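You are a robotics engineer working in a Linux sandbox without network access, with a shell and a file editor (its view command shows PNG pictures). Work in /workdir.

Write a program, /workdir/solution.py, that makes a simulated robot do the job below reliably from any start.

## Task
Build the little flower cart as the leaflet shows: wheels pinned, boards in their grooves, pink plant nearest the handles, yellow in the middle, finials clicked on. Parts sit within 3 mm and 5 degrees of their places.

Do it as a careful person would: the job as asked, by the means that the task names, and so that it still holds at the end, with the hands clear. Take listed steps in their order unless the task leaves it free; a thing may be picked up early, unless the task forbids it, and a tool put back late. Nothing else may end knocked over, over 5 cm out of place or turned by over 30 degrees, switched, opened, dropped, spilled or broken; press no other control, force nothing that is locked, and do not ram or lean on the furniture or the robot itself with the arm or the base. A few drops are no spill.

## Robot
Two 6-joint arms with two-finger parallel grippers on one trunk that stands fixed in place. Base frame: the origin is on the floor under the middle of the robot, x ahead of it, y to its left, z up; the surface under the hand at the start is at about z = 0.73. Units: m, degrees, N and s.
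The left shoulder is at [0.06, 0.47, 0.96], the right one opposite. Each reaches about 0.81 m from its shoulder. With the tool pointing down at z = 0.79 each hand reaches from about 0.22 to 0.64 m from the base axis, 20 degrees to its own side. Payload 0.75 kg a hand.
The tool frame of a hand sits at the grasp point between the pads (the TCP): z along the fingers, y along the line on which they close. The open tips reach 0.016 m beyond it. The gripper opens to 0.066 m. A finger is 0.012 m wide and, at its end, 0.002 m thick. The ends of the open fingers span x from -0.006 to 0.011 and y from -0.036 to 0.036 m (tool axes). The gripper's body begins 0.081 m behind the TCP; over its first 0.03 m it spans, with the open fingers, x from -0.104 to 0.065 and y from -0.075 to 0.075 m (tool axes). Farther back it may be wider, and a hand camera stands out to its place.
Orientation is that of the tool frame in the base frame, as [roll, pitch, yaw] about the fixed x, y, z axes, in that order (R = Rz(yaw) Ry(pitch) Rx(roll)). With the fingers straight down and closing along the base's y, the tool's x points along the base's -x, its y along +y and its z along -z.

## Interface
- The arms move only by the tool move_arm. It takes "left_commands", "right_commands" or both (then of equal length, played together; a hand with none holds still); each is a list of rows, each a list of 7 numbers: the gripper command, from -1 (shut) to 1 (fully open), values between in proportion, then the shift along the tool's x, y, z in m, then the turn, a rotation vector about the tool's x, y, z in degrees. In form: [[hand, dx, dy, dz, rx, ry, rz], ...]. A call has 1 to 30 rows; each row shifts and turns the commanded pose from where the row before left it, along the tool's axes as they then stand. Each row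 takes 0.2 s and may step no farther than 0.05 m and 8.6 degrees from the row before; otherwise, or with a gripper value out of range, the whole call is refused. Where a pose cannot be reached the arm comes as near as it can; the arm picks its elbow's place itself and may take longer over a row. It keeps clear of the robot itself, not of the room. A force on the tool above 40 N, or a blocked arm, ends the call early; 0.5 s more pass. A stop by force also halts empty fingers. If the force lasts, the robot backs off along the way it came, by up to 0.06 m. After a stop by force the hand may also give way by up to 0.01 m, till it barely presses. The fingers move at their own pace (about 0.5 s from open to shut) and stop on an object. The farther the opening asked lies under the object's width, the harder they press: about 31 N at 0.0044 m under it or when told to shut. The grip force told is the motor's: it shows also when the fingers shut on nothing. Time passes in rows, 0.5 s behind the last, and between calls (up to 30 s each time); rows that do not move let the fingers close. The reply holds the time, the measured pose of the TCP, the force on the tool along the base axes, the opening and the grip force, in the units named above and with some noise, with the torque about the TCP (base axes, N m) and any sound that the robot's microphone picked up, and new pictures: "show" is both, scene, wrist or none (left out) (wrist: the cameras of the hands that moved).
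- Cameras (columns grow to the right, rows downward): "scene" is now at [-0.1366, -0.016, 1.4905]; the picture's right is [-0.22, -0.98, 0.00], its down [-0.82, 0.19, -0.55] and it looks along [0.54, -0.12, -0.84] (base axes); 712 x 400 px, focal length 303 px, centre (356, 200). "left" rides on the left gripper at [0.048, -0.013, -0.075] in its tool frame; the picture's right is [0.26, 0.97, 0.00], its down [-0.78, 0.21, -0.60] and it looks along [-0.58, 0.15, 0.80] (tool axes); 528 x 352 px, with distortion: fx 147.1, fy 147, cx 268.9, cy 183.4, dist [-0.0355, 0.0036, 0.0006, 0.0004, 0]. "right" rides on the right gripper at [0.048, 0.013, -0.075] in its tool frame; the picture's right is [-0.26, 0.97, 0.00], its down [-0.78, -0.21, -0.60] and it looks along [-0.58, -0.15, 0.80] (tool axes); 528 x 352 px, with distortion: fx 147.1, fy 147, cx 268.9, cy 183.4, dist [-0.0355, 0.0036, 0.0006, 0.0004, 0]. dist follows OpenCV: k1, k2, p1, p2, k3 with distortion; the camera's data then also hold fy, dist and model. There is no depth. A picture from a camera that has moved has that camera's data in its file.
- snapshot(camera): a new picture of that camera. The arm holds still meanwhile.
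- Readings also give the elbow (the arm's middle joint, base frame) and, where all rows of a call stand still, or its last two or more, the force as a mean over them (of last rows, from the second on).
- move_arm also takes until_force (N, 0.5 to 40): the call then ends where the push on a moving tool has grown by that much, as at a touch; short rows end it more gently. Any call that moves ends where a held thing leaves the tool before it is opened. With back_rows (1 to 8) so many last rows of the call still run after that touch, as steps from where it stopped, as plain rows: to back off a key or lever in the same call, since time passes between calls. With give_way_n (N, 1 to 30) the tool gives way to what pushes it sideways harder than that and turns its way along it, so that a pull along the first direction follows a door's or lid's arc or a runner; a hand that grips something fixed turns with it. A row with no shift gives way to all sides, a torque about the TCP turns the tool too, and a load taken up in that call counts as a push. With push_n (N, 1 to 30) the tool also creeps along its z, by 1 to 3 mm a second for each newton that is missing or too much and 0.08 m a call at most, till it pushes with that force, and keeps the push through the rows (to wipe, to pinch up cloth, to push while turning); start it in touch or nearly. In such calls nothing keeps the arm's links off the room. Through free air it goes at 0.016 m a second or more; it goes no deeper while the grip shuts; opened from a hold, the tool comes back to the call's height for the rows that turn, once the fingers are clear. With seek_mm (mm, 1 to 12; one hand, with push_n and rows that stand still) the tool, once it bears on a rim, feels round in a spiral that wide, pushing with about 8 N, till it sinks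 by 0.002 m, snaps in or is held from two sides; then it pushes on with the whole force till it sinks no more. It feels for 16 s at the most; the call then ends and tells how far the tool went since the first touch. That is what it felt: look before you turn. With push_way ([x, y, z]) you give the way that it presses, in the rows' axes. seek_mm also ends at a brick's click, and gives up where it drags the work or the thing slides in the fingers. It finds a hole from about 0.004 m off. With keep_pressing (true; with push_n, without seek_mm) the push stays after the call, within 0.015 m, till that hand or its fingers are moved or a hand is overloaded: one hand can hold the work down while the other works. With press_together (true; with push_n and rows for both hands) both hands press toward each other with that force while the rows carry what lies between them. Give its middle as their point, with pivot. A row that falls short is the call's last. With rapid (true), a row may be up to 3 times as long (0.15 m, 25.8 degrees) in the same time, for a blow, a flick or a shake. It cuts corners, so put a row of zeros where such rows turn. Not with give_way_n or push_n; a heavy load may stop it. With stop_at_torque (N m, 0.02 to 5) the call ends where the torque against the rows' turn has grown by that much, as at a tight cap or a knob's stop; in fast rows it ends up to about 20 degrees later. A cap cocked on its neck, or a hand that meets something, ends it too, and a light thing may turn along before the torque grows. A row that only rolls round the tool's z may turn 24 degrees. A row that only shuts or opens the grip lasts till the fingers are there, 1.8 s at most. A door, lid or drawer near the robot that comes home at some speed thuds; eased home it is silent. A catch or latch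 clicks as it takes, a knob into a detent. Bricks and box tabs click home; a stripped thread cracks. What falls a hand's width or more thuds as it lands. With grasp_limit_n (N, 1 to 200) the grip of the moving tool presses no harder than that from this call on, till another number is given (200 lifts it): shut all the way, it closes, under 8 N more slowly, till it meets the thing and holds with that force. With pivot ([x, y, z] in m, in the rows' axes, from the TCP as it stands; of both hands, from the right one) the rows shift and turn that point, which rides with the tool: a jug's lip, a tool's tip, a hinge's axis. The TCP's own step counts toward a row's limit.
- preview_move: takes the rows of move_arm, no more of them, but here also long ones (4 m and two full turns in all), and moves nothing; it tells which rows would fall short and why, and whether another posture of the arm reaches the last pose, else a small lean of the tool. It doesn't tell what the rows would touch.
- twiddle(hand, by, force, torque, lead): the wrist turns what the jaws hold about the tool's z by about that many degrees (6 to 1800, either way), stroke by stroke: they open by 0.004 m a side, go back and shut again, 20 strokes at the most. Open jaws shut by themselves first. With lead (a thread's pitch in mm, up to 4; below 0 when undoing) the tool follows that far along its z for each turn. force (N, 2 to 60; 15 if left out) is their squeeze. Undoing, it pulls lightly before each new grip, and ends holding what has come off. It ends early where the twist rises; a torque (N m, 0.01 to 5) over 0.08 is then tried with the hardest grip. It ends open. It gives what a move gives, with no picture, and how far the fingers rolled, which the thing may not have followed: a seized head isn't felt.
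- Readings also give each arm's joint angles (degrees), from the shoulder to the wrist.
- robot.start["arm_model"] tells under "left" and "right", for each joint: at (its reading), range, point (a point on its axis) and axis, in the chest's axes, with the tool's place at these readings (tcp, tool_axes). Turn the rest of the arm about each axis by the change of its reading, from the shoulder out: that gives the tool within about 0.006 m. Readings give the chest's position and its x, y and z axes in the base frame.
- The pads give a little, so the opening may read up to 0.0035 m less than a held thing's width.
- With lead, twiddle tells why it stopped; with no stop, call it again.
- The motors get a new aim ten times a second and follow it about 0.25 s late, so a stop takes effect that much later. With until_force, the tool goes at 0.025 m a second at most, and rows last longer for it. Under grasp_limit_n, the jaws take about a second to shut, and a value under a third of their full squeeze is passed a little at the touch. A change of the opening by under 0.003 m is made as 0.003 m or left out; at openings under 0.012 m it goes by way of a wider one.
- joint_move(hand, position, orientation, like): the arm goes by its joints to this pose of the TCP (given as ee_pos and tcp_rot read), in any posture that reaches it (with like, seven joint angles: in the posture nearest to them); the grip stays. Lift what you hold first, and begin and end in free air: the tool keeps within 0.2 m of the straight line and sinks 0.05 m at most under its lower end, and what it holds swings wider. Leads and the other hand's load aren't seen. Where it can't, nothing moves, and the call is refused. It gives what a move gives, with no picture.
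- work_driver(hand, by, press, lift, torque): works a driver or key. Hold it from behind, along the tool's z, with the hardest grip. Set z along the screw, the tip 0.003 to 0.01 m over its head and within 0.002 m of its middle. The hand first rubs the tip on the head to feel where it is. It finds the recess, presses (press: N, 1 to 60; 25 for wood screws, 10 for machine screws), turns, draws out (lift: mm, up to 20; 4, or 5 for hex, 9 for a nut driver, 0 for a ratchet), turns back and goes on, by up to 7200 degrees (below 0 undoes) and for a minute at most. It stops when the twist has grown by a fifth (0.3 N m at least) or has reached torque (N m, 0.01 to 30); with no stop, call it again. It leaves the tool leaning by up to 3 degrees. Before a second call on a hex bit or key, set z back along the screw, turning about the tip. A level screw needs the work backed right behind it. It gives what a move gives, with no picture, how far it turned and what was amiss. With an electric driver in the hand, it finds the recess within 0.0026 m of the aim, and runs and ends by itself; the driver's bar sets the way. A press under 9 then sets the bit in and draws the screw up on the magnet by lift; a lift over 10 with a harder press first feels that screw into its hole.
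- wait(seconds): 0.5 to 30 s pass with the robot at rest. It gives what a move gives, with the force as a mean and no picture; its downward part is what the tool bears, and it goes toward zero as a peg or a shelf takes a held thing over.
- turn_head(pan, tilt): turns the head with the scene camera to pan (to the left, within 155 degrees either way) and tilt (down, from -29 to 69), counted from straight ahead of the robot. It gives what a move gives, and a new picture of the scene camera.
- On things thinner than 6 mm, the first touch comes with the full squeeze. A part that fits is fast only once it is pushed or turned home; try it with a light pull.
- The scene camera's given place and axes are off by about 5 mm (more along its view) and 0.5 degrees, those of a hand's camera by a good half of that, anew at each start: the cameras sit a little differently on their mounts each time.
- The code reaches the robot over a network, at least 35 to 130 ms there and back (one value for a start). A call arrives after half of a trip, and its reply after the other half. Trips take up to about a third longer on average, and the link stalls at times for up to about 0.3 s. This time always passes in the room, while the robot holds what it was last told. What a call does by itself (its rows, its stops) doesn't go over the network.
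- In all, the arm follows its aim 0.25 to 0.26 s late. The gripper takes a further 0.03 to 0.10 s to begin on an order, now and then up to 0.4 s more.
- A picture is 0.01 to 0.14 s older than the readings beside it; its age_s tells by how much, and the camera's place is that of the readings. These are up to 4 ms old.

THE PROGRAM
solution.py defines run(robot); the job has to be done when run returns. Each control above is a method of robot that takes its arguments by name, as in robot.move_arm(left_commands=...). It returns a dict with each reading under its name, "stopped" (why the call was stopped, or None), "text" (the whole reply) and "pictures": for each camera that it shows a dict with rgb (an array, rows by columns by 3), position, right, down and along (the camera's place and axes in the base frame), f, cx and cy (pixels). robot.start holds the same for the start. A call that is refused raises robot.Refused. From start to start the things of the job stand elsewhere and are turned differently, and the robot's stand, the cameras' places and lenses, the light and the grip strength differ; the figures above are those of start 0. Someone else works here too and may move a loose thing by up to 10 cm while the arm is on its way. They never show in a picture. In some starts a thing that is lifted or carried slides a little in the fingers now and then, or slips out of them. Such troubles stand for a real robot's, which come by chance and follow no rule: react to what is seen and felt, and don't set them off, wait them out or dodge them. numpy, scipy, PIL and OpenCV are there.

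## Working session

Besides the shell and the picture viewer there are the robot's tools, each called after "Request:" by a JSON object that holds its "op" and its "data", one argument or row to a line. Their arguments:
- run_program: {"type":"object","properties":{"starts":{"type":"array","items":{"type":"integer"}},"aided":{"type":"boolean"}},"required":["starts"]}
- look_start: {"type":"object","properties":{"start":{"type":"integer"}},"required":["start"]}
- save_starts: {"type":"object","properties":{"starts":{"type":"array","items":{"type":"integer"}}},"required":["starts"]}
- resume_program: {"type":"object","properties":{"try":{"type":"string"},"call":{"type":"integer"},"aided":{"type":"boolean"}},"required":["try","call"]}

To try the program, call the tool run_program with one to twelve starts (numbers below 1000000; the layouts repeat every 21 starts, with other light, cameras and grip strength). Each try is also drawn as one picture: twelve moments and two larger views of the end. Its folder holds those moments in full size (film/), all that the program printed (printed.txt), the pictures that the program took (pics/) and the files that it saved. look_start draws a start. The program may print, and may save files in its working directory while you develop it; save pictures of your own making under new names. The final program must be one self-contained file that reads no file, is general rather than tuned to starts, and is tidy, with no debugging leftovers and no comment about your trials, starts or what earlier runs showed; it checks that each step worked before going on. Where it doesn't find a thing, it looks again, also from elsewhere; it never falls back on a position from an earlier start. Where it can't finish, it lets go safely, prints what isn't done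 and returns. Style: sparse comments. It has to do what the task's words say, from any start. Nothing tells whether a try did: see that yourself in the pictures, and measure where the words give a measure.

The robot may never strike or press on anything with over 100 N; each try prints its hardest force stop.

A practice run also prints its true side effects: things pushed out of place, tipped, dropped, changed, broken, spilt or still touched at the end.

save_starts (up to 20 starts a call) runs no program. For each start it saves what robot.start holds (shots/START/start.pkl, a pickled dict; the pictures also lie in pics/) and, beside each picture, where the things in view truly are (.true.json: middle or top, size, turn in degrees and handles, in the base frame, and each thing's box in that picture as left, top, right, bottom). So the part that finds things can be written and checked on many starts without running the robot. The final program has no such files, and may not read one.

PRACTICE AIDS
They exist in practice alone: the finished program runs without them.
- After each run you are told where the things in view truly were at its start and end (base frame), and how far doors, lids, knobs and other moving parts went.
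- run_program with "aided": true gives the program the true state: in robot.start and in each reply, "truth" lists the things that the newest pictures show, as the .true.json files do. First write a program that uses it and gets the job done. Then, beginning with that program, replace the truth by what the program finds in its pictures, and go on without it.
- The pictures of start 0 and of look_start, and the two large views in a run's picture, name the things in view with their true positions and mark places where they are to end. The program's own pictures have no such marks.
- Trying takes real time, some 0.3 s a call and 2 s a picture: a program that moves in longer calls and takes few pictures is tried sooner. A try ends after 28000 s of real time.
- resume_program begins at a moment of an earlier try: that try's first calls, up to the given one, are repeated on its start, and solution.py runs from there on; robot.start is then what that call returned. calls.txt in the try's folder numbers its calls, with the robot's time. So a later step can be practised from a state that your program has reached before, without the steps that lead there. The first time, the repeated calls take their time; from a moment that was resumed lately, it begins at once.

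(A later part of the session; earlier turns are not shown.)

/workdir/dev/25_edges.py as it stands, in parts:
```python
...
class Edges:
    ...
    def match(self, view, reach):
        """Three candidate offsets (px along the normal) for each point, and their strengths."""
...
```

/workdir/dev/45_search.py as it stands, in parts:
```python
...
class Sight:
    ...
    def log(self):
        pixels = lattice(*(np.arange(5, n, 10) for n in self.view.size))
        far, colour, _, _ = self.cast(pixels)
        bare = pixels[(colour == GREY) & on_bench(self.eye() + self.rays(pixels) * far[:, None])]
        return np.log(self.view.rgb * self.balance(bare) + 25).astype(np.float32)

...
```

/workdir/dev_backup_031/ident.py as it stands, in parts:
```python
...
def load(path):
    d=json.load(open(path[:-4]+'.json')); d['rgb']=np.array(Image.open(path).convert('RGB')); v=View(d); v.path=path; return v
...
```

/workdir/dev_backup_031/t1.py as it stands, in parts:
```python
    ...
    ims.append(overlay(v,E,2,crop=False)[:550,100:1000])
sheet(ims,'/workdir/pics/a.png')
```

Request:
{"op": "run_program", "data": {
  "starts": [3,5,9,10,14,15,16,17,19],
  "aided": true
}}

```text
start 3: the program ran to its end; ended at 2911 s after 2289 calls; force stops 0; side effects: candle sleeve tipped; candle sleeve was pushed out of place; picture: runs/032_start3/film.png
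truly, at the start (base frame, m): cart chassis middle [0.363, 0.062, 0.777], turned 80.0 degrees; side board middle [0.346, 0.33, 0.755], turned -82.0 degrees; side board middle [0.395, 0.337, 0.755], turned -82.0 degrees; tail board middle [0.445, 0.344, 0.755], turned -82.0 degrees; cart wheel middle [0.621, -0.067, 0.782], turned -91.0 degrees; linch pin middle [0.563, -0.173, 0.736], turned -98.0 degrees; canopy pole middle [0.618, -0.177, 0.813], turned -91.0 degrees; cart wheel middle [0.681, -0.068, 0.782], turned -91.0 degrees; linch pin middle [0.515, -0.28, 0.736], turned -179.0 degrees; canopy pole middle [0.678, -0.178, 0.813], turned -91.0 degrees; striped canopy middle [0.591, 0.26, 0.754], turned -104.0 degrees; pink potted plant middle [0.474, -0.136, 0.766], turned 13.0 degrees; yellow potted plant middle [0.386, -0.362, 0.766], turned -170.0 degrees; purple potted plant middle [0.443, -0.217, 0.766], turned -78.0 degrees; ball finial middle [0.506, 0.491, 0.739], turned 143.0 degrees; ball finial middle [0.523, -0.013, 0.739], turned 106.0 degrees
truly, at the end (base frame, m): cart chassis middle [0.358, 0.019, 0.777], turned -90.0 degrees; side board middle [0.316, -0.002, 0.805], turned -90.0 degrees; side board middle [0.4, -0.001, 0.805], turned -90.0 degrees; tail board middle [0.358, 0.089, 0.805], turned 0.0 degrees; cart wheel middle [0.419, -0.042, 0.768], turned -90.0 degrees; linch pin middle [0.277, -0.041, 0.774], turned 131.0 degrees; canopy pole middle [0.358, -0.111, 0.863], turned -54.0 degrees; cart wheel middle [0.296, -0.041, 0.768], turned -90.0 degrees; linch pin middle [0.438, -0.042, 0.774], turned -157.0 degrees; striped canopy middle [0.358, -0.002, 0.907], turned -90.0 degrees; pink potted plant middle [0.357, 0.051, 0.822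], turned -36.0 degrees; yellow potted plant middle [0.359, -0.002, 0.822], turned -142.0 degrees; purple potted plant middle [0.358, -0.054, 0.822], turned -45.0 degrees; ball finial middle [0.359, 0.108, 0.944], turned 128.0 degrees; ball finial middle [0.358, -0.111, 0.944], turned 122.0 degrees; flower dish middle [0.475, -0.55, 0.738], turned -90.0 degrees
Trouble with fitting a purple plant: the purple plant sticks
Trouble with fitting a purple plant: the purple plant sticks
The flower cart is built.

start 5: the program ran to its end; ended at 2103 s after 1756 calls; force stops 0; side effects: none; picture: runs/032_start5/film.png
truly, at the start (base frame, m): cart chassis middle [0.515, 0.126, 0.777], turned -90.0 degrees; side board middle [0.357, 0.44, 0.755], turned -118.0 degrees; side board middle [0.401, 0.416, 0.755], turned -118.0 degrees; tail board middle [0.445, 0.393, 0.755], turned -118.0 degrees; cart wheel middle [0.6, -0.107, 0.782], turned -98.0 degrees; linch pin middle [0.422, -0.125, 0.736], turned -10.0 degrees; canopy pole middle [0.584, -0.216, 0.813], turned -98.0 degrees; cart wheel middle [0.659, -0.115, 0.782], turned -98.0 degrees; canopy pole middle [0.644, -0.224, 0.813], turned -98.0 degrees; striped canopy middle [0.67, 0.285, 0.754], turned -90.0 degrees; pink potted plant middle [0.317, 0.018, 0.766], turned -172.0 degrees; yellow potted plant middle [0.342, -0.186, 0.766], turned 174.0 degrees; purple potted plant middle [0.339, 0.132, 0.766], turned 156.0 degrees; ball finial middle [0.763, 0.444, 0.739], turned 165.0 degrees; drip pan middle [0.45, -0.745, 0.736], turned -90.0 degrees; candelabra foot middle [0.505, -0.615, 0.789], turned -90.0 degrees
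truly, at the end (base frame, m): cart chassis middle [0.346, 0.019, 0.777], turned -90.0 degrees; side board middle [0.304, -0.002, 0.805], turned 90.0 degrees; side board middle [0.388, -0.001, 0.805], turned 90.0 degrees; tail board middle [0.345, 0.088, 0.805], turned -180.0 degrees; cart wheel middle [0.408, -0.041, 0.768], turned -90.0 degrees; linch pin middle [0.427, -0.041, 0.774], turned -95.0 degrees; canopy pole middle [0.347, -0.111, 0.863], turned -83.0 degrees; cart wheel middle [0.284, -0.043, 0.768], turned -90.0 degrees; linch pin middle [0.266, -0.043, 0.774], turned -33.0 degrees; striped canopy middle [0.346, -0.002, 0.907], turned -90.0 degrees; pink potted plant middle [0.345, 0.051, 0.822], turned -173.0 degrees; yellow potted plant middle [0.347, -0.001, 0.822], turned -166.0 degrees; purple potted plant middle [0.347, -0.054, 0.822], turned 89.0 degrees; ball finial middle [0.345, 0.108, 0.944], turned -164.0 degrees; ball finial middle [0.347, -0.111, 0.944], turned 142.0 degrees; board rack middle [0.401, 0.416, 0.739], turned -118.0 degrees
Trouble with bringing the chassis within reach: left arm: stopped (left hand): the held thing left the tool; the commanded pose is now the measured one
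The flower cart is built.

start 9: the program ran to its end; ended at 2502 s after 2036 calls; force stops 0; side effects: none; picture: runs/032_start9/film.png
truly, at the start (base frame, m): cart chassis middle [0.419, 0.096, 0.777], turned 11.0 degrees; side board middle [0.465, 0.334, 0.755], turned -92.0 degrees; side board middle [0.515, 0.332, 0.755], turned -92.0 degrees; tail board middle [0.565, 0.33, 0.755], turned -92.0 degrees; cart wheel middle [0.555, -0.2, 0.782], turned -90.0 degrees; linch pin middle [0.389, -0.145, 0.736], turned 168.0 degrees; canopy pole middle [0.555, -0.31, 0.813], turned -90.0 degrees; cart wheel middle [0.615, -0.2, 0.782], turned -90.0 degrees; canopy pole middle [0.615, -0.31, 0.813], turned -90.0 degrees; striped canopy middle [0.67, 0.185, 0.754], turned -90.0 degrees; pink potted plant middle [0.35, -0.387, 0.766], turned -105.0 degrees; yellow potted plant middle [0.45, -0.152, 0.766], turned -151.0 degrees; purple potted plant middle [0.3, -0.233, 0.766], turned -175.0 degrees; ball finial middle [0.325, 0.277, 0.739], turned -113.0 degrees; ball finial middle [0.66, 0.417, 0.739], turned 133.0 degrees; wheel rack middle [0.585, -0.245, 0.743], turned -90.0 degrees
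truly, at the end (base frame, m): cart chassis middle [0.352, 0.028, 0.777], turned -90.0 degrees; side board middle [0.31, 0.007, 0.805], turned -90.0 degrees; side board middle [0.394, 0.007, 0.805], turned -90.0 degrees; tail board middle [0.352, 0.097, 0.805], turned 0.0 degrees; cart wheel middle [0.413, -0.032, 0.768], turned -90.0 degrees; linch pin middle [0.271, -0.033, 0.774], turned -6.0 degrees; canopy pole middle [0.353, -0.102, 0.863], turned -56.0 degrees; cart wheel middle [0.291, -0.033, 0.768], turned -90.0 degrees; linch pin middle [0.433, -0.032, 0.774], turned -149.0 degrees; striped canopy middle [0.353, 0.007, 0.907], turned -90.0 degrees; pink potted plant middle [0.352, 0.061, 0.822], turned -4.0 degrees; yellow potted plant middle [0.353, 0.008, 0.822], turned -129.0 degrees; purple potted plant middle [0.353, -0.046, 0.822], turned -164.0 degrees; ball finial middle [0.353, 0.117, 0.944], turned 158.0 degrees; ball finial middle [0.354, -0.102, 0.944], turned 124.0 degrees; flower dish middle [0.475, -0.55, 0.738], turned -90.0 degrees
Trouble with fitting a yellow plant: the yellow plant sticks
The flower cart is built.

start 10: the program ran to its end; ended at 3029 s after 2541 calls; force stops 0; side effects: none; picture: runs/032_start10/film.png
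truly, at the start (base frame, m): cart chassis middle [0.554, 0.035, 0.777], turned -92.0 degrees; side board middle [0.493, 0.299, 0.755], turned -87.0 degrees; side board middle [0.543, 0.301, 0.755], turned -87.0 degrees; tail board middle [0.592, 0.304, 0.755], turned -87.0 degrees; cart wheel middle [0.593, -0.225, 0.782], turned -102.0 degrees; canopy pole middle [0.57, -0.332, 0.813], turned -102.0 degrees; cart wheel middle [0.652, -0.238, 0.782], turned -102.0 degrees; canopy pole middle [0.628, -0.345, 0.813], turned -102.0 degrees; striped canopy middle [0.72, 0.185, 0.754], turned -90.0 degrees; pink potted plant middle [0.371, -0.079, 0.766], turned 89.0 degrees; yellow potted plant middle [0.353, -0.186, 0.766], turned 82.0 degrees; purple potted plant middle [0.493, -0.296, 0.766], turned 130.0 degrees; ball finial middle [0.492, 0.482, 0.739], turned 101.0 degrees; ball finial middle [0.313, 0.11, 0.739], turned -128.0 degrees; board rack middle [0.543, 0.301, 0.739], turned -87.0 degrees
truly, at the end (base frame, m): cart chassis middle [0.349, 0.02, 0.777], turned -90.0 degrees; side board middle [0.307, -0.001, 0.805], turned -90.0 degrees; side board middle [0.39, 0.0, 0.805], turned -90.0 degrees; tail board middle [0.348, 0.089, 0.805], turned 0.0 degrees; cart wheel middle [0.41, -0.041, 0.768], turned -90.0 degrees; canopy pole middle [0.349, -0.11, 0.863], turned -70.0 degrees; cart wheel middle [0.286, -0.041, 0.769], turned 90.0 degrees; linch pin middle [0.43, -0.04, 0.774], turned 80.0 degrees; canopy pole middle [0.349, 0.108, 0.863], turned -43.0 degrees; striped canopy middle [0.35, -0.001, 0.907], turned -90.0 degrees; pink potted plant middle [0.348, 0.052, 0.822], turned 159.0 degrees; yellow potted plant middle [0.349, -0.001,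 0.822], turned 85.0 degrees; purple potted plant middle [0.349, -0.053, 0.822], turned 176.0 degrees; ball finial middle [0.35, 0.108, 0.945], turned 155.0 degrees; ball finial middle [0.321, 0.238, 0.739], turned -180.0 degrees; leaflet middle [0.473, 0.791, 0.863], turned -180.0 degrees
Trouble with fitting a purple plant: the purple plant is not where it was
Trouble with fitting a finial: the finial sticks
Trouble with fitting a finial: the finial sticks
Trouble with fitting a finial: the finial sticks
Trouble with fitting a finial: the finial sticks
Trouble with fitting a finial: the finial sticks
Trouble with fitting a finial: the finial sticks
Trouble with fitting a finial: the finial sticks
Trouble with fitting a finial: the finial sticks
Trouble with fitting a finial: the finial sticks
Trouble with fitting a finial: the finial sticks
Trouble with fitting a finial: the finial sticks
Trouble with fitting a finial: the finial sticks
Not done: fitting a finial, clicking the finials on, the last check

start 14: the program ran to its end; ended at 863 s after 665 calls; force stops 0; side effects: none; picture: runs/032_start14/film.png
truly, at the start (base frame, m): cart chassis middle [0.515, 0.026, 0.777], turned -90.0 degrees; side board middle [0.442, 0.334, 0.755], turned -108.0 degrees; side board middle [0.49, 0.319, 0.755], turned -108.0 degrees; tail board middle [0.537, 0.304, 0.755], turned -108.0 degrees; cart wheel middle [0.53, -0.217, 0.782], turned -94.0 degrees; linch pin middle [0.388, -0.18, 0.736], turned -177.0 degrees; canopy pole middle [0.522, -0.327, 0.813], turned -94.0 degrees; cart wheel middle [0.589, -0.221, 0.782], turned -94.0 degrees; canopy pole middle [0.582, -0.33, 0.813], turned -94.0 degrees; striped canopy middle [0.67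, 0.185, 0.754], turned -90.0 degrees; pink potted plant middle [0.324, 0.011, 0.766], turned -64.0 degrees; yellow potted plant middle [0.387, -0.434, 0.766], turned 176.0 degrees; purple potted plant middle [0.336, -0.115, 0.766], turned -62.0 degrees; ball finial middle [0.639, 0.515, 0.739], turned -143.0 degrees; ball finial middle [0.321, 0.089, 0.739], turned 133.0 degrees; board rack middle [0.49, 0.319, 0.739], turned -108.0 degrees
truly, at the end (base frame, m): cart chassis middle [0.355, 0.023, 0.777], turned -90.0 degrees; side board middle [0.442, 0.334, 0.755], turned -108.0 degrees; side board middle [0.49, 0.319, 0.755], turned -108.0 degrees; tail board middle [0.537, 0.304, 0.755], turned -108.0 degrees; cart wheel middle [0.417, -0.037, 0.768], turned -90.0 degrees; linch pin middle [0.274, -0.038, 0.774], turned 15.0 degrees; canopy pole middle [0.523, -0.326, 0.813], turned -94.0 degrees; cart wheel middle [0.294, -0.038, 0.769], turned -90.0 degrees; linch pin middle [0.674, -0.155, 0.736], turned 170.0 degrees; canopy pole middle [0.582, -0.33, 0.813], turned -94.0 degrees; striped canopy middle [0.67, 0.185, 0.754], turned -90.0 degrees; pink potted plant middle [0.322, -0.259, 0.766], turned -89.0 degrees; yellow potted plant middle [0.387, -0.434, 0.766], turned 176.0 degrees; purple potted plant middle [0.421, -0.279, 0.766], turned -79.0 degrees; ball finial middle [0.324, 0.245, 0.739], turned 81.0 degrees; flower dish middle [0.475, -0.55, 0.738], turned -90.0 degrees
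Trouble with fitting a linch pin: no hand can get at the linch pin
Trouble with fitting a linch pin: no hand can get at the linch pin
Trouble with fitting a linch pin: no hand can get at the linch pin
Trouble with fitting a linch pin: no hand can get at the linch pin
Trouble with fitting a linch pin: no hand can get at the linch pin
Trouble with fitting a linch pin: no hand can get at the linch pin
Trouble with fitting a linch pin: no hand can get at the linch pin
Trouble with fitting a linch pin: no hand can get at the linch pin
Trouble with fitting a linch pin: no hand can get at the linch pin
Trouble with fitting a linch pin: no hand can get at the linch pin
Trouble with fitting a linch pin: no hand can get at the linch pin
Trouble with fitting a linch pin: no hand can get at the linch pin
Not done: fitting a linch pin, fitting a tail board, fitting a side board, fitting a side board, fitting a pink plant, fitting a yellow plant, fitting a purple plant, fitting a pole, fitting a pole, fitting a canopy, fitting a finial, fitting a finial, clicking the finials on, the last check

start 15: the program ran to its end; ended at 2206 s after 1800 calls; force stops 0; side effects: none; picture: runs/032_start15/film.png
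truly, at the start (base frame, m): cart chassis middle [0.513, 0.015, 0.777], turned -91.0 degrees; side board middle [0.449, 0.31, 0.755], turned -83.0 degrees; side board middle [0.498, 0.315, 0.755], turned -83.0 degrees; tail board middle [0.548, 0.321, 0.755], turned -83.0 degrees; cart wheel middle [0.512, -0.202, 0.782], turned -84.0 degrees; linch pin middle [0.518, -0.261, 0.756], turned -84.0 degrees; canopy pole middle [0.524, -0.311, 0.813], turned -84.0 degrees; cart wheel middle [0.571, -0.195, 0.782], turned -84.0 degrees; canopy pole middle [0.583, -0.305, 0.813], turned -84.0 degrees; striped canopy middle [0.67, 0.185, 0.754], turned -90.0 degrees; pink potted plant middle [0.341, 0.012, 0.766], turned -152.0 degrees; yellow potted plant middle [0.39, -0.38, 0.766], turned -94.0 degrees; purple potted plant middle [0.328, -0.092, 0.766], turned 134.0 degrees; ball finial middle [0.374, 0.121, 0.739], turned -113.0 degrees; ball finial middle [0.368, 0.434, 0.739], turned -96.0 degrees; board rack middle [0.498, 0.315, 0.739], turned -83.0 degrees
truly, at the end (base frame, m): cart chassis middle [0.351, 0.022, 0.777], turned -91.0 degrees; side board middle [0.309, 0.002, 0.805], turned -91.0 degrees; side board middle [0.393, 0.001, 0.805], turned -91.0 degrees; tail board middle [0.352, 0.091, 0.805], turned -1.0 degrees; cart wheel middle [0.413, -0.04, 0.768], turned -91.0 degrees; canopy pole middle [0.349, -0.107, 0.863], turned -53.0 degrees; cart wheel middle [0.288, -0.037, 0.768], turned -91.0 degrees; linch pin middle [0.431, -0.04, 0.774], turned -137.0 degrees; canopy pole middle [0.354, 0.11, 0.863], turned -19.0 degrees; striped canopy middle [0.351, 0.001, 0.907], turned -91.0 degrees; pink potted plant middle [0.352, 0.055, 0.822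], turned 140.0 degrees; yellow potted plant middle [0.351, 0.002, 0.822], turned -45.0 degrees; purple potted plant middle [0.349, -0.052, 0.822], turned 133.0 degrees; ball finial middle [0.349, -0.107, 0.944], turned 136.0 degrees; ball finial middle [0.354, 0.11, 0.944], turned 111.0 degrees; flower dish middle [0.475, -0.55, 0.738], turned -90.0 degrees
The flower cart is built.

start 16: the program ran to its end; ended at 1775 s after 1453 calls; force stops 0; side effects: none; picture: runs/032_start16/film.png
truly, at the start (base frame, m): cart chassis middle [0.362, -0.071, 0.777], turned -80.0 degrees; side board middle [0.428, 0.364, 0.755], turned -88.0 degrees; side board middle [0.478, 0.366, 0.755], turned -88.0 degrees; tail board middle [0.528, 0.368, 0.755], turned -88.0 degrees; cart wheel middle [0.525, -0.234, 0.782], turned -81.0 degrees; linch pin middle [0.534, -0.293, 0.756], turned -81.0 degrees; canopy pole middle [0.542, -0.343, 0.813], turned -81.0 degrees; cart wheel middle [0.584, -0.225, 0.782], turned -81.0 degrees; linch pin middle [0.693, -0.229, 0.736], turned -158.0 degrees; canopy pole middle [0.601, -0.333, 0.813], turned -81.0 degrees; striped canopy middle [0.656, 0.207, 0.754], turned -89.0 degrees; pink potted plant middle [0.391, -0.446, 0.766], turned -96.0 degrees; yellow potted plant middle [0.447, -0.319, 0.766], turned -62.0 degrees; purple potted plant middle [0.31, -0.279, 0.766], turned 113.0 degrees; ball finial middle [0.57, 0.169, 0.739], turned 18.0 degrees; ball finial middle [0.476, 0.115, 0.739], turned -64.0 degrees
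truly, at the end (base frame, m): cart chassis middle [0.355, 0.032, 0.777], turned -87.0 degrees; side board middle [0.314, 0.009, 0.805], turned -87.0 degrees; side board middle [0.398, 0.013, 0.805], turned -87.0 degrees; cart wheel middle [0.42, -0.026, 0.768], turned -87.0 degrees; linch pin middle [0.277, -0.033, 0.774], turned -57.0 degrees; canopy pole middle [0.362, -0.098, 0.863], turned -49.0 degrees; cart wheel middle [0.297, -0.032, 0.768], turned -87.0 degrees; linch pin middle [0.439, -0.025, 0.774], turned -137.0 degrees; striped canopy middle [0.356, 0.011, 0.907], turned -87.0 degrees; pink potted plant middle [0.354, 0.064, 0.822], turned 17.0 degrees; yellow potted plant middle [0.356, 0.01, 0.822], turned -17.0 degrees; purple potted plant middle [0.359, -0.042, 0.822], turned 126.0 degrees; ball finial middle [0.35, 0.12, 0.944], turned -122.0 degrees; ball finial middle [0.362, -0.098, 0.944], turned 89.0 degrees; flower dish middle [0.475, -0.55, 0.738], turned -90.0 degrees; leaflet middle [0.423, 0.791, 0.863], turned 180.0 degrees
The flower cart is built.

start 17: the program ran to its end; ended at 1066 s after 857 calls; force stops 0; side effects: none; picture: runs/032_start17/film.png
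truly, at the start (base frame, m): cart chassis middle [0.515, 0.026, 0.777], turned -90.0 degrees; side board middle [0.354, 0.279, 0.755], turned -75.0 degrees; side board middle [0.402, 0.292, 0.755], turned -75.0 degrees; tail board middle [0.45, 0.305, 0.755], turned -75.0 degrees; cart wheel middle [0.561, -0.249, 0.782], turned -88.0 degrees; canopy pole middle [0.565, -0.359, 0.813], turned -88.0 degrees; cart wheel middle [0.621, -0.246, 0.782], turned -88.0 degrees; canopy pole middle [0.625, -0.356, 0.813], turned -88.0 degrees; striped canopy middle [0.67, 0.185, 0.754], turned -90.0 degrees; pink potted plant middle [0.277, -0.147, 0.766], turned 115.0 degrees; yellow potted plant middle [0.467, -0.41, 0.766], turned 118.0 degrees; purple potted plant middle [0.472, -0.169, 0.766], turned 88.0 degrees; ball finial middle [0.539, 0.284, 0.739], turned -127.0 degrees; board rack middle [0.402, 0.292, 0.739], turned -75.0 degrees
truly, at the end (base frame, m): cart chassis middle [0.348, 0.021, 0.777], turned -89.0 degrees; side board middle [0.306, -0.001, 0.805], turned -89.0 degrees; side board middle [0.391, 0.0, 0.805], turned -89.0 degrees; tail board middle [0.347, 0.09, 0.805], turned 1.0 degrees; cart wheel middle [0.411, -0.039, 0.768], turned -89.0 degrees; linch pin middle [0.268, -0.04, 0.774], turned -59.0 degrees; canopy pole middle [0.568, -0.357, 0.813], turned -89.0 degrees; cart wheel middle [0.286, -0.04, 0.768], turned -89.0 degrees; linch pin middle [0.429, -0.039, 0.774], turned 80.0 degrees; canopy pole middle [0.628, -0.356, 0.813], turned -89.0 degrees; striped canopy middle [0.67, 0.185, 0.754], turned -90.0 degrees; pink potted plant middle [0.274, -0.266, 0.753], turned 96.0 degrees; yellow potted plant middle [0.467, -0.41, 0.766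], turned 118.0 degrees; purple potted plant middle [0.472, -0.169, 0.766], turned 88.0 degrees; ball finial middle [0.539, 0.284, 0.739], turned -127.0 degrees; flower dish middle [0.475, -0.55, 0.738], turned -90.0 degrees
Trouble with fitting a pink plant: right arm: stopped in row 6 (right hand): the held thing left the tool; the commanded pose is now the measured one
Trouble with fitting a pink plant: no hand can get at the pink plant
Trouble with fitting a pink plant: no hand can get at the pink plant
Trouble with fitting a pink plant: no hand can get at the pink plant
Trouble with fitting a pink plant: no hand can get at the pink plant
Trouble with fitting a pink plant: no hand can get at the pink plant
Trouble with fitting a pink plant: no hand can get at the pink plant
Trouble with fitting a pink plant: no hand can get at the pink plant
Trouble with fitting a pink plant: no hand can get at the pink plant
Trouble with fitting a pink plant: no hand can get at the pink plant
Trouble with fitting a pink plant: no hand can get at the pink plant
Trouble with fitting a pink plant: no hand can get at the pink plant
Not done: fitting a pink plant, fitting a yellow plant, fitting a purple plant, fitting a pole, fitting a pole, fitting a canopy, fitting a finial, fitting a finial, clicking the finials on, the last check

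start 19: the program ran to its end; ended at 2458 s after 1854 calls; force stops 0; side effects: none; picture: runs/032_start19/film.png
truly, at the start (base frame, m): cart chassis middle [0.411, 0.082, 0.777], turned 33.0 degrees; side board middle [0.423, 0.367, 0.755], turned -99.0 degrees; side board middle [0.473, 0.359, 0.755], turned -99.0 degrees; tail board middle [0.522, 0.351, 0.755], turned -99.0 degrees; cart wheel middle [0.548, -0.211, 0.782], turned -93.0 degrees; canopy pole middle [0.541, -0.32, 0.813], turned -93.0 degrees; cart wheel middle [0.608, -0.214, 0.782], turned -93.0 degrees; canopy pole middle [0.601, -0.324, 0.813], turned -93.0 degrees; striped canopy middle [0.67, 0.185, 0.754], turned -90.0 degrees; pink potted plant middle [0.341, -0.248, 0.766], turned -172.0 degrees; yellow potted plant middle [0.345, -0.313, 0.766], turned 88.0 degrees; purple potted plant middle [0.378, -0.156, 0.766], turned 85.0 degrees; ball finial middle [0.722, 0.381, 0.739], turned 152.0 degrees; board rack middle [0.473, 0.359, 0.739], turned -99.0 degrees; wheel rack middle [0.575, -0.257, 0.743], turned -93.0 degrees
truly, at the end (base frame, m): cart chassis middle [0.346, 0.024, 0.777], turned -91.0 degrees; side board middle [0.303, 0.004, 0.805], turned -91.0 degrees; side board middle [0.387, 0.003, 0.805], turned -91.0 degrees; tail board middle [0.347, 0.093, 0.805], turned -1.0 degrees; cart wheel middle [0.407, -0.038, 0.768], turned -91.0 degrees; linch pin middle [0.264, -0.035, 0.774], turned 85.0 degrees; canopy pole middle [0.344, -0.106, 0.863], turned -58.0 degrees; cart wheel middle [0.283, -0.036, 0.768], turned -91.0 degrees; linch pin middle [0.426, -0.038, 0.774], turned -143.0 degrees; striped canopy middle [0.346, 0.003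, 0.907], turned -91.0 degrees; pink potted plant middle [0.346, 0.057, 0.822], turned -81.0 degrees; yellow potted plant middle [0.346, 0.004, 0.822], turned 115.0 degrees; purple potted plant middle [0.344, -0.05, 0.822], turned 105.0 degrees; ball finial middle [0.347, 0.113, 0.944], turned 36.0 degrees; ball finial middle [0.344, -0.106, 0.944], turned 121.0 degrees; flower dish middle [0.475, -0.55, 0.738], turned -90.0 degrees
Trouble with fitting a pink plant: the pink plant is not where it was
Trouble with fitting a pink plant: the pink plant is not where it was
Trouble with fitting a pink plant: the pink plant is not where it was
Trouble with fitting a pink plant: the pink plant is not where it was
Trouble with fitting a pink plant: the pink plant is not where it was
Trouble with fitting a pink plant: the pink plant is not where it was
The flower cart is built.
```

```bash
cd /workdir; cat /tmp/dry_a.txt /tmp/dry_b.txt | grep -c FAILED; grep FAILED /tmp/dry_a.txt /tmp/dry_b.txt; cat /tmp/ho.txt; cat dev/lg.sh; grep -n "TRUTH\|TAKE\|STEP\|RECOVER\|STOP\|SOUND" runs/032_start3/log.txt | cut -c1-150 | head -70
```

```text
0
wheel [523.1,-63.6] ok cpu 2 ['wheel:right 1.7 g9 t14/14', 'wheel:left 1.3 g0 t46/20']
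wheel [259.1,177.5] ok cpu 6 ['wheel:left 1.2 g8 t4/4', 'wheel:right 1.5 g2 t48/10']
wheel [358.8,201.9] ok cpu 15 ['wheel:left 1.1 g9 t6/6', 'wheel:right 1.1 g0 t46/10']
wheel2 [399.7,-256.2] ok cpu 9 ['wheel:right 1.0 g9 t4/4', 'wheel:left 1.1 g0 t46/0']
wheel2 [317.1,-166.4] ok cpu 5 ['wheel:right 4.9 g6 t58/0']
wheel2 [567.3,157.4] ok cpu 6 ['wheel:left 1.2 g7 t12/12', 'wheel:right 1.5 g0 t55/0']
tail board [420.3,-268.9] ok cpu 12 ['tail board:right 3.0 g21 t0/0', 'tail board:left 1.5 g7 t40/0']
tail board [506.3,79.1] ok cpu 13 ['tail board:left 3.4 g36 t0/0', 'tail board:right 2.6 g18 t55/30']
tail board [263.1,20.] ok cpu 18 ['tail board:right 3.4 g21 t0/0', 'tail board:left 1.5 g7 t40/0']
side board [270.6,98.9] FAILED no hand can get at the side board cpu 6 []
side board [445.7,-167.9] ok cpu 20 ['side board:right 3.4 g21 t0/0', 'side board:left 1.0 g0 t40/0']
side board [487.6,234.9] ok cpu 19 ['side board:left 2.9 g21 t0/0', 'side board:right 1.0 g0 t40/0']
pink plant [545.3,-54.1] ok cpu 8 ['pink plant:right 4.2 g8 t24/55']
pink plant [522.9,269.9] ok cpu 13 ['pink plant:left 2.5 g3 t51/30']
pink plant [331.,188.] ok cpu 5 ['pink plant:left 1.9 g6 t37/42']
pole [524.3,-306.1] ok cpu 7 ['pole:right 5.4 g25 t26/64']
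pole [478.1,-225.] ok cpu 14 ['pole:right 2.3 g30 t2/2', 'pole:left 1.1 g1 t42/15']
pole [489.3,107.7] FAILED no hand can get at the pole cpu 9 []
linch pin [536.2,92.5] FAILED no hand can get at the linch pin cpu 142 ['linch pin:left 1.9 g24 t12/12']
linch pin [362.8,30.6] FAILED no hand can get at the linch pin cpu 8 []
linch pin [274.2,-169.5] ok cpu 108 ['linch pin:right 0.8 g21 t2/2', 'linch pin:right 4.8 g1 t34/56']
finial [480.3,-259.9] ok cpu 3 ['finial:right 1.9 g1 t25/56']
finial [443.6,237.8] ok cpu 5 ['finial:left 2.3 g16 t17/64']
finial [286.2,-207.7] ok cpu 4 ['finial:right 3.9 g0 t19/64']
#!/bin/bash
# lg.sh RUN from to
awk -v a=$2 -v b=$3 '{ if (match($0,/^ *[#@][0-9]+/)) { n=substr($0,RSTART,RLENGTH); gsub(/[ #@]/,"",n); n+=0 } if (n>=a && n<=b) print }' $(ls -d /workdir/runs/$1 /workdir/runs/$1* 2>/dev/null | head -1)/log.txt | cut -c1-${4:-200}
1:#0 0s STEP 0 cpu 0
2:#10 22s TRUTH side board [395.,337.,755.] -82.0
3:#10 22s TRUTH cart wheel [681.,-68.,782.] -91.0
4:#10 22s TRUTH linch pin [515.,-280.,736.] -179.0
5:#10 22s TRUTH canopy pole [678.,-178.,813.] -91.0
6:#10 22s TRUTH ball finial [523.,-13.,739.] 106.0
23:#40 105s STEP 1 cpu 18
27:#44 118s TAKE pink plant right cost 0.0 g0 skew 0 [470.2 -132.3 730.0 | -0.0 -0.0 -0.5] tilt 0 0
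33:#83 166s TAKE chassis left cost 0.1 g7 skew 0 [361.4 85.3 730.0 | 0.0 -0.0 79.9] tilt 0 0
39:#135 226s TAKE chassis right cost 0.3 g2 skew 0 [358.8 75.1 730.0 | -0.0 -0.0 -7.9] tilt 15 15
45:#189 292s STEP 2 cpu 27
47:#190 292s TAKE wheel right cost 2.6 g5 skew 20 [615.5 -62.8 781.8 | 90.5 -0.0 -91.3] tilt 28 10
50:#212 318s TRUTH canopy pole [574.,-170.,813.] -92.0
51:#212 318s TRUTH cart wheel [638.,-59.,782.] -92.0
52:#212 318s TRUTH canopy pole [634.,-172.,813.] -90.0
53:#212 318s TRUTH wheel rack [606.,-106.,743.] -92.0
75:#265 381s STEP 3 cpu 36
76:#271 391s TRUTH canopy pole [589.,-220.,813.] -96.0
77:#271 391s TRUTH cart wheel [622.,-96.,782.] -82.0
78:#271 391s TRUTH canopy pole [643.,-207.,813.] -78.0
81:#275 404s TRUTH linch pin [532.,-240.,736.] -93.0
82:#275 404s TRUTH canopy pole [599.,-289.,813.] -82.0
83:#275 404s TRUTH cart wheel [606.,-163.,782.] -68.0
84:#275 404s TRUTH canopy pole [653.,-265.,813.] -64.0
91:#280 419s TAKE linch pin right cost 0.3 g21 skew 0 [525.7 -236.8 735.7 | 179.9 90.0 -4.1] tilt 2 2
97:#325 467s TAKE wheel rack right cost 0.8 g308 skew 0 [594.7 -213.9 730.0 | 0.0 -0.0 -66.6] tilt 0 0
101:#361 503s TAKE wheel right cost 0.7 g1 skew 8 [571.4 -109.9 781.9 | 90.7 -0.0 -67.6] tilt 13 0
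125:#441 597s STEP 4 cpu 51
129:#448 609s TAKE linch pin right cost 0.4 g21 skew 0 [361.7 -202.2 735.7 | 40.0 -90.0 0.0] tilt 2 2
135:#488 686s TAKE linch pin right cost 4.7 g2 skew 0 [398.0 -282.5 735.7 | 139.9 -90.0 0.0] tilt 42 48
157:#562 809s TAKE linch pin right cost 0.7 g8 skew 0 [431.1 -38.7 775.0 | 0.1 0.4 129.9] tilt 0 0
185:#687 939s STEP 5 cpu 173
187:#688 939s TAKE linch pin right cost 1.9 g21 skew 0 [508.8 -275.9 735.7 | -179.7 90.0 -89.7] tilt 2 2
193:#727 1018s TAKE linch pin right cost 4.7 g1 skew 0 [401.6 -276.4 735.7 | 140.4 -90.0 0.0] tilt 34 56
214:#811 1122s STEP 6 cpu 222
216:#812 1122s TAKE tail board left cost 0.7 g0 skew 0 [436.7 348.2 755.0 | -0.2 -0.1 -81.8] tilt 0 0
246:#919 1246s STEP 7 cpu 227
248:#920 1246s TAKE side board left cost 0.1 g0 skew 0 [337.4 333.4 754.9 | 0.2 0.0 -81.6] tilt 0 0
281:#1039 1368s STEP 8 cpu 233
284:#1040 1368s TAKE side board left cost 0.2 g0 skew 0 [387.1 340.2 754.9 | -0.3 -0.0 -81.5] tilt 0 0
314:#1147 1497s STEP 9 cpu 240
317:#1148 1497s TAKE pink plant right cost 0.4 g2 skew 0 [318.9 -259.4 730.0 | -0.0 0.0 40.0] tilt 15 15
338:#1221 1596s STEP 10 cpu 245
341:#1222 1596s TAKE yellow plant right cost 0.0 g0 skew 0 [380.4 -359.7 730.1 | 0.0 -0.0 1.8] tilt 0 0
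342:#1228 1607s TRUTH column sleeve [547.,-443.,744.] 12.0
362:#1301 1678s STEP 11 cpu 250
364:#1302 1678s TAKE purple plant right cost 0.0 g0 skew 0 [436.6 -213.4 730.2 | -0.0 -0.0 6.4] tilt 0 0
403:#1409 1783s RECOVER the purple plant sticks
489:#1700 2060s RECOVER the purple plant sticks
512:#1768 2167s STEP 12 cpu 292
515:#1773 2175s TAKE pole right cost 0.8 g4 skew 0 [615.3 -211.7 736.1 | -0.1 0.1 -69.4] tilt 30 30
516:#1778 2184s TRUTH leaflet [829.,-5.,863.] -90.0
537:#1849 2264s STEP 13 cpu 297
539:#1850 2264s TAKE pole right cost 0.0 g0 skew 0 [559.2 -233.1 736.2 | 0.0 -0.0 -69.4] tilt 0 0
560:#1934 2367s STEP 14 cpu 302
563:#1944 2390s TAKE canopy left cost 0.5 g14 skew 0 [582.9 263.8 730.0 | -0.0 0.0 76.6] tilt 15 15
584:#2012 2484s STEP 15 cpu 309
585:#2018 2494s TRUTH ball finial [576.,433.,739.] -5.0
595:#2035 2541s TAKE finial left cost 1.9 g3 skew 0 [566.4 437.6 738.6 | 0.0 81.0 -121.5] tilt 41 40
616:#2105 2641s STEP 16 cpu 320
618:#2106 2641s TAKE finial right cost 3.8 g15 skew 0 [516.6 -9.7 738.6 | -0.0 81.0 -74.3] tilt 27 56
639:#2172 2743s STEP 17 cpu 328
647:#2204 2786s SOUND ['heard: snap']
657:#2221 2803s SOUND ['heard: snap']
662:#2234 2815s STEP 18 cpu 330
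663:#2234 2815s TAKE wheel rack right cost 0.8 g504 skew 0 [564.2 -161.3 730.0 | 0.0 -0.0 -69.4] tilt 0 0
```

View /workdir/runs/032_start3/film.png

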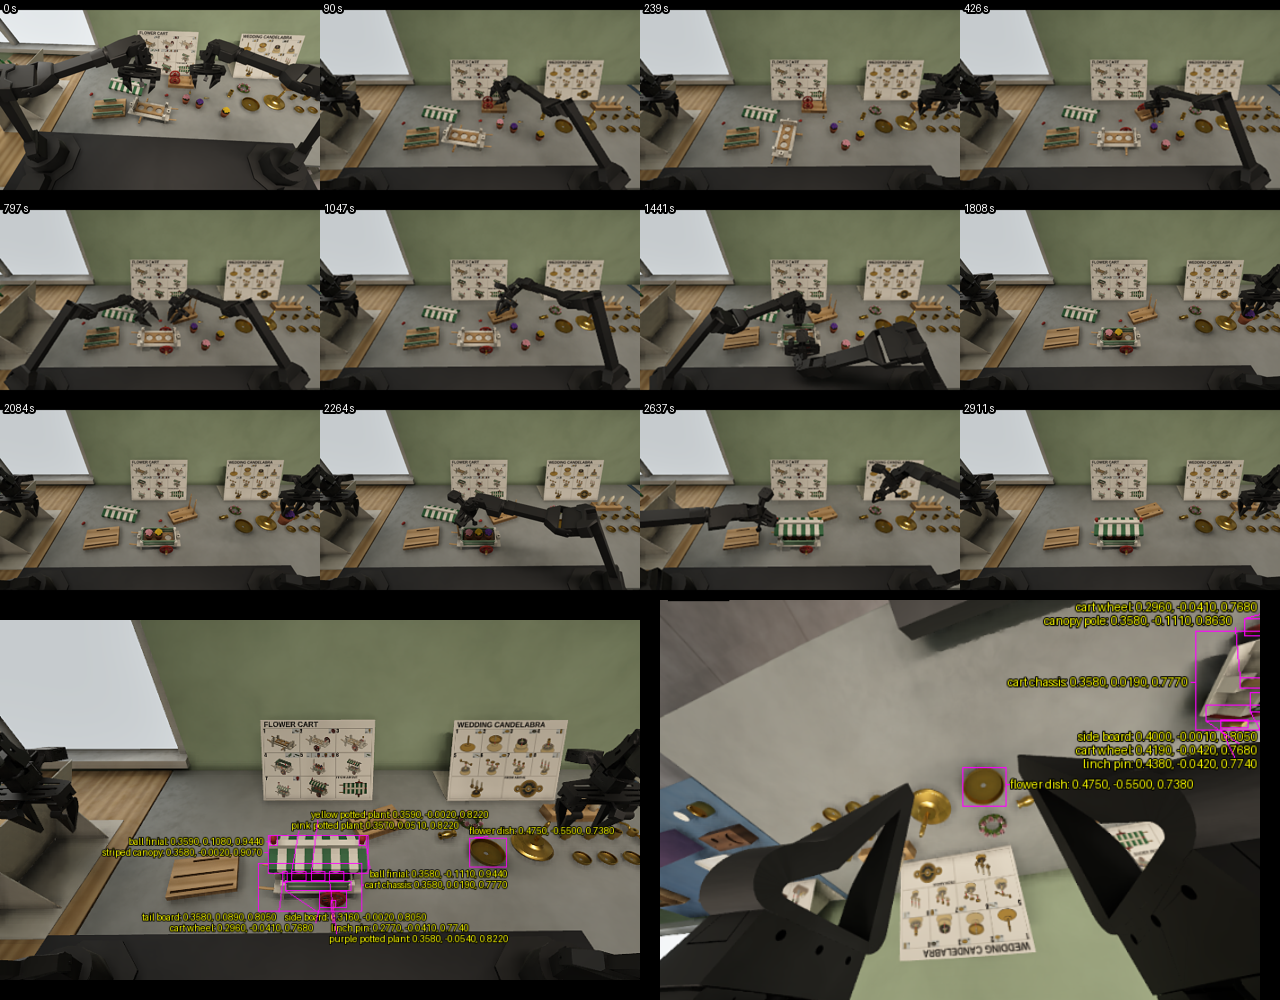

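```bash
cd /workdir && dev/lg.sh 032_start3 189 216 230; echo ...; dev/lg.sh 032_start3 262 282 230; cat > /tmp/tr.py <<'EOF'
import pickle,sys,numpy as np
T=pickle.load(open(f'/workdir/runs/{sys.argv[1]}/truth.pkl','rb')); seen={}
for n,tr in T:
    for t in tr:
        if 'centre' in t and any(k in t['name'] for k in sys.argv[2].split(',')):
            c=np.array(t['centre']); o=seen.setdefault(t['name'],[])
            if not any(np.linalg.norm(c-x)<0.003 for x in o): print(n,t['name'],c,t.get('yaw'),t.get('size')); o.append(c)
EOF
python /tmp/tr.py 032_start3 sleeve
```

```text
  @189 right: f0.95 wheelR 0.93/50~0.3 boardR 0.92/66~0.4 chassi 0.83/864~0.6 pink 0.70/24~0.2 yellow 0.90/27~0.2 wheel 0.60/36~0.3 wheel 0.75/24~0.3 side 0.96/21~0.4 tail 0.76/17~0.4 ;
#189 292s STEP 2 cpu 27
  @190 scene: (wheel 0.74) (board 0.68) (canopy 0.71) (chassi 0.44) (pink 0.65) (yellow 0.07) (purple 0.00) (finial 0.34) (finial 0.00) (linch 0.00) (linch 0.00)
#190 292s TAKE wheel right cost 2.6 g5 skew 20 [615.5 -62.8 781.8 | 90.5 -0.0 -91.3] tilt 28 10
  @195 right: f0.77 wheelR 0.83/147~1.3 chassi 0.55/23~0.6 wheel 0.59/89~1.1 wheel 0.65/103~1.3 pole 0.76/62~1.7 ; (wheel 0.71)
#202 308s gap 8.4
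#212 318s TRUTH canopy pole [574.,-170.,813.] -92.0
#212 318s TRUTH cart wheel [638.,-59.,782.] -92.0
#212 318s TRUTH canopy pole [634.,-172.,813.] -90.0
#212 318s TRUTH wheel rack [606.,-106.,743.] -92.0
  @199 right: f0.75 {no 0.66>0.66} wheelR 0.83/147~0.2 wheel 0.42/110~0.2 wheel 0.63/104~0.2 pole 0.55/22~0.2 ; (wheel 0.65)
#215 331s watch 2 192
  @212 right: {no 0.58>0.59} !wheelR 0.12/125~0.3 canopy 0.99/101~0.6 chassi 0.78/270~0.6 !wheel 0.08/73~0.3 ; {no 0.62>0.63} wheel 0.62/63~0.9 ;
...
  @262 left: f0.73 {no 0.47>0.48} !wheelR 0.21/59~0.1 chassi 0.84/230~0.2 purple 0.89/16~0.2 wheel 0.60/48~0.3 !pole 0.03/35~0.2 !wheel 0.08/55~0.1 !pole 0.00/35~0.2 ; (wheel 0.45)
#265 381s RELEASED wheel [[-0.,-0.9,-0.],[-0.1,-0.9,-0.1]] [39.9 61.3 38.9 | 90.8 -80.0 -1.0]
#265 381s STEP 3 cpu 36
#271 391s TRUTH canopy pole [589.,-220.,813.] -96.0
#271 391s TRUTH cart wheel [622.,-96.,782.] -82.0
#271 391s TRUTH canopy pole [643.,-207.,813.] -78.0
  @266 scene: (wheel 0.45) (board 0.68) (canopy 0.71) (chassi 0.67) (pink 0.61) (yellow 0.56) (purple 0.53) (finial 0.32) (finial 0.20) (linch 0.21) (linch 0.12)
#271 391s find linch pin False
#275 404s TRUTH linch pin [532.,-240.,736.] -93.0
#275 404s TRUTH canopy pole [599.,-289.,813.] -82.0
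#275 404s TRUTH cart wheel [606.,-163.,782.] -68.0
#275 404s TRUTH canopy pole [653.,-265.,813.] -64.0
  @271 right: f0.89 {no 0.07>0.14} !wheelR 0.10/111~4.4 !pole 0.08/85~4.5 !wheel 0.01/67~4.3 !pole 0.00/13~4.3 ; linch 0.73/28~0.2 ; linch 0.63/12~0.7 ;
#275 404s find wheel rack [594.1 -213.9 730.0 | -0.0 0.0 -66.6]
#275 404s find linch pin [508.2 -234.7 735.7 | 9.3 90.0 0.0]
  @275 scene: (wheel -0.56) (board 0.67) (canopy 0.70) (chassi 0.69) (pink 0.64) (yellow 0.56) (purple 0.56) (finial 0.33) (finial 0.33) (linch 0.23) wheelR 0.94/94~2.5 ; (wheel 0.78) linch 1.00/13~2.9 ; (linch 0.25)
#280 419s find linch pin [525.7 -236.8 735.7 | 179.9 90.0 -4.1]
  @280 right: f0.95 wheelR 0.89/224~0.7 purple 0.71/58~1.1 pole 0.91/83~0.7 !wheel 0.15/146~0.6 ; linch 0.79/16~0.2 ; (linch 0.56)
#280 419s TAKE linch pin right cost 0.3 g21 skew 0 [525.7 -236.8 735.7 | 179.9 90.0 -4.1] tilt 2 2
67 column sleeve [ 0.545 -0.435  0.757] -90.0 [0.028, 0.028, 0.054]
1228 column sleeve [ 0.547 -0.443  0.744] 12.0 [0.028, 0.028, 0.054]
```

```bash
cd /workdir && cat > /tmp/scn.py <<'EOF'
import sys,re,cv2,numpy as np
run=sys.argv[1]; x0,y0,x1,y1=map(int,sys.argv[2].split(',')); lim=int(sys.argv[3]) if len(sys.argv)>3 else 9999
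ns=[int(m[1]) for l in open(f'/workdir/runs/{run}/log.txt') if (m:=re.match(r' *@(\d+) scene',l)) and int(m[1])<lim]
ims=[]
for n in ns:
    im=cv2.imread(f'/workdir/runs/{run}/o{n:04d}.jpg')[y0*2:y1*2,x0*2:x1*2].copy(); cv2.putText(im,str(n),(4,16),0,0.55,(0,255,255),2); ims.append(im)
w=max(1,1300//ims[0].shape[1]); ims+=[ims[0]*0]*(-len(ims)%w)
cv2.imwrite('/workdir/pics/a.png',np.vstack([np.hstack(ims[i:i+w]) for i in range(0,len(ims),w)]))
EOF
python /tmp/scn.py 032_start3 370,170,530,280 1400
```

```text
(no output)
```

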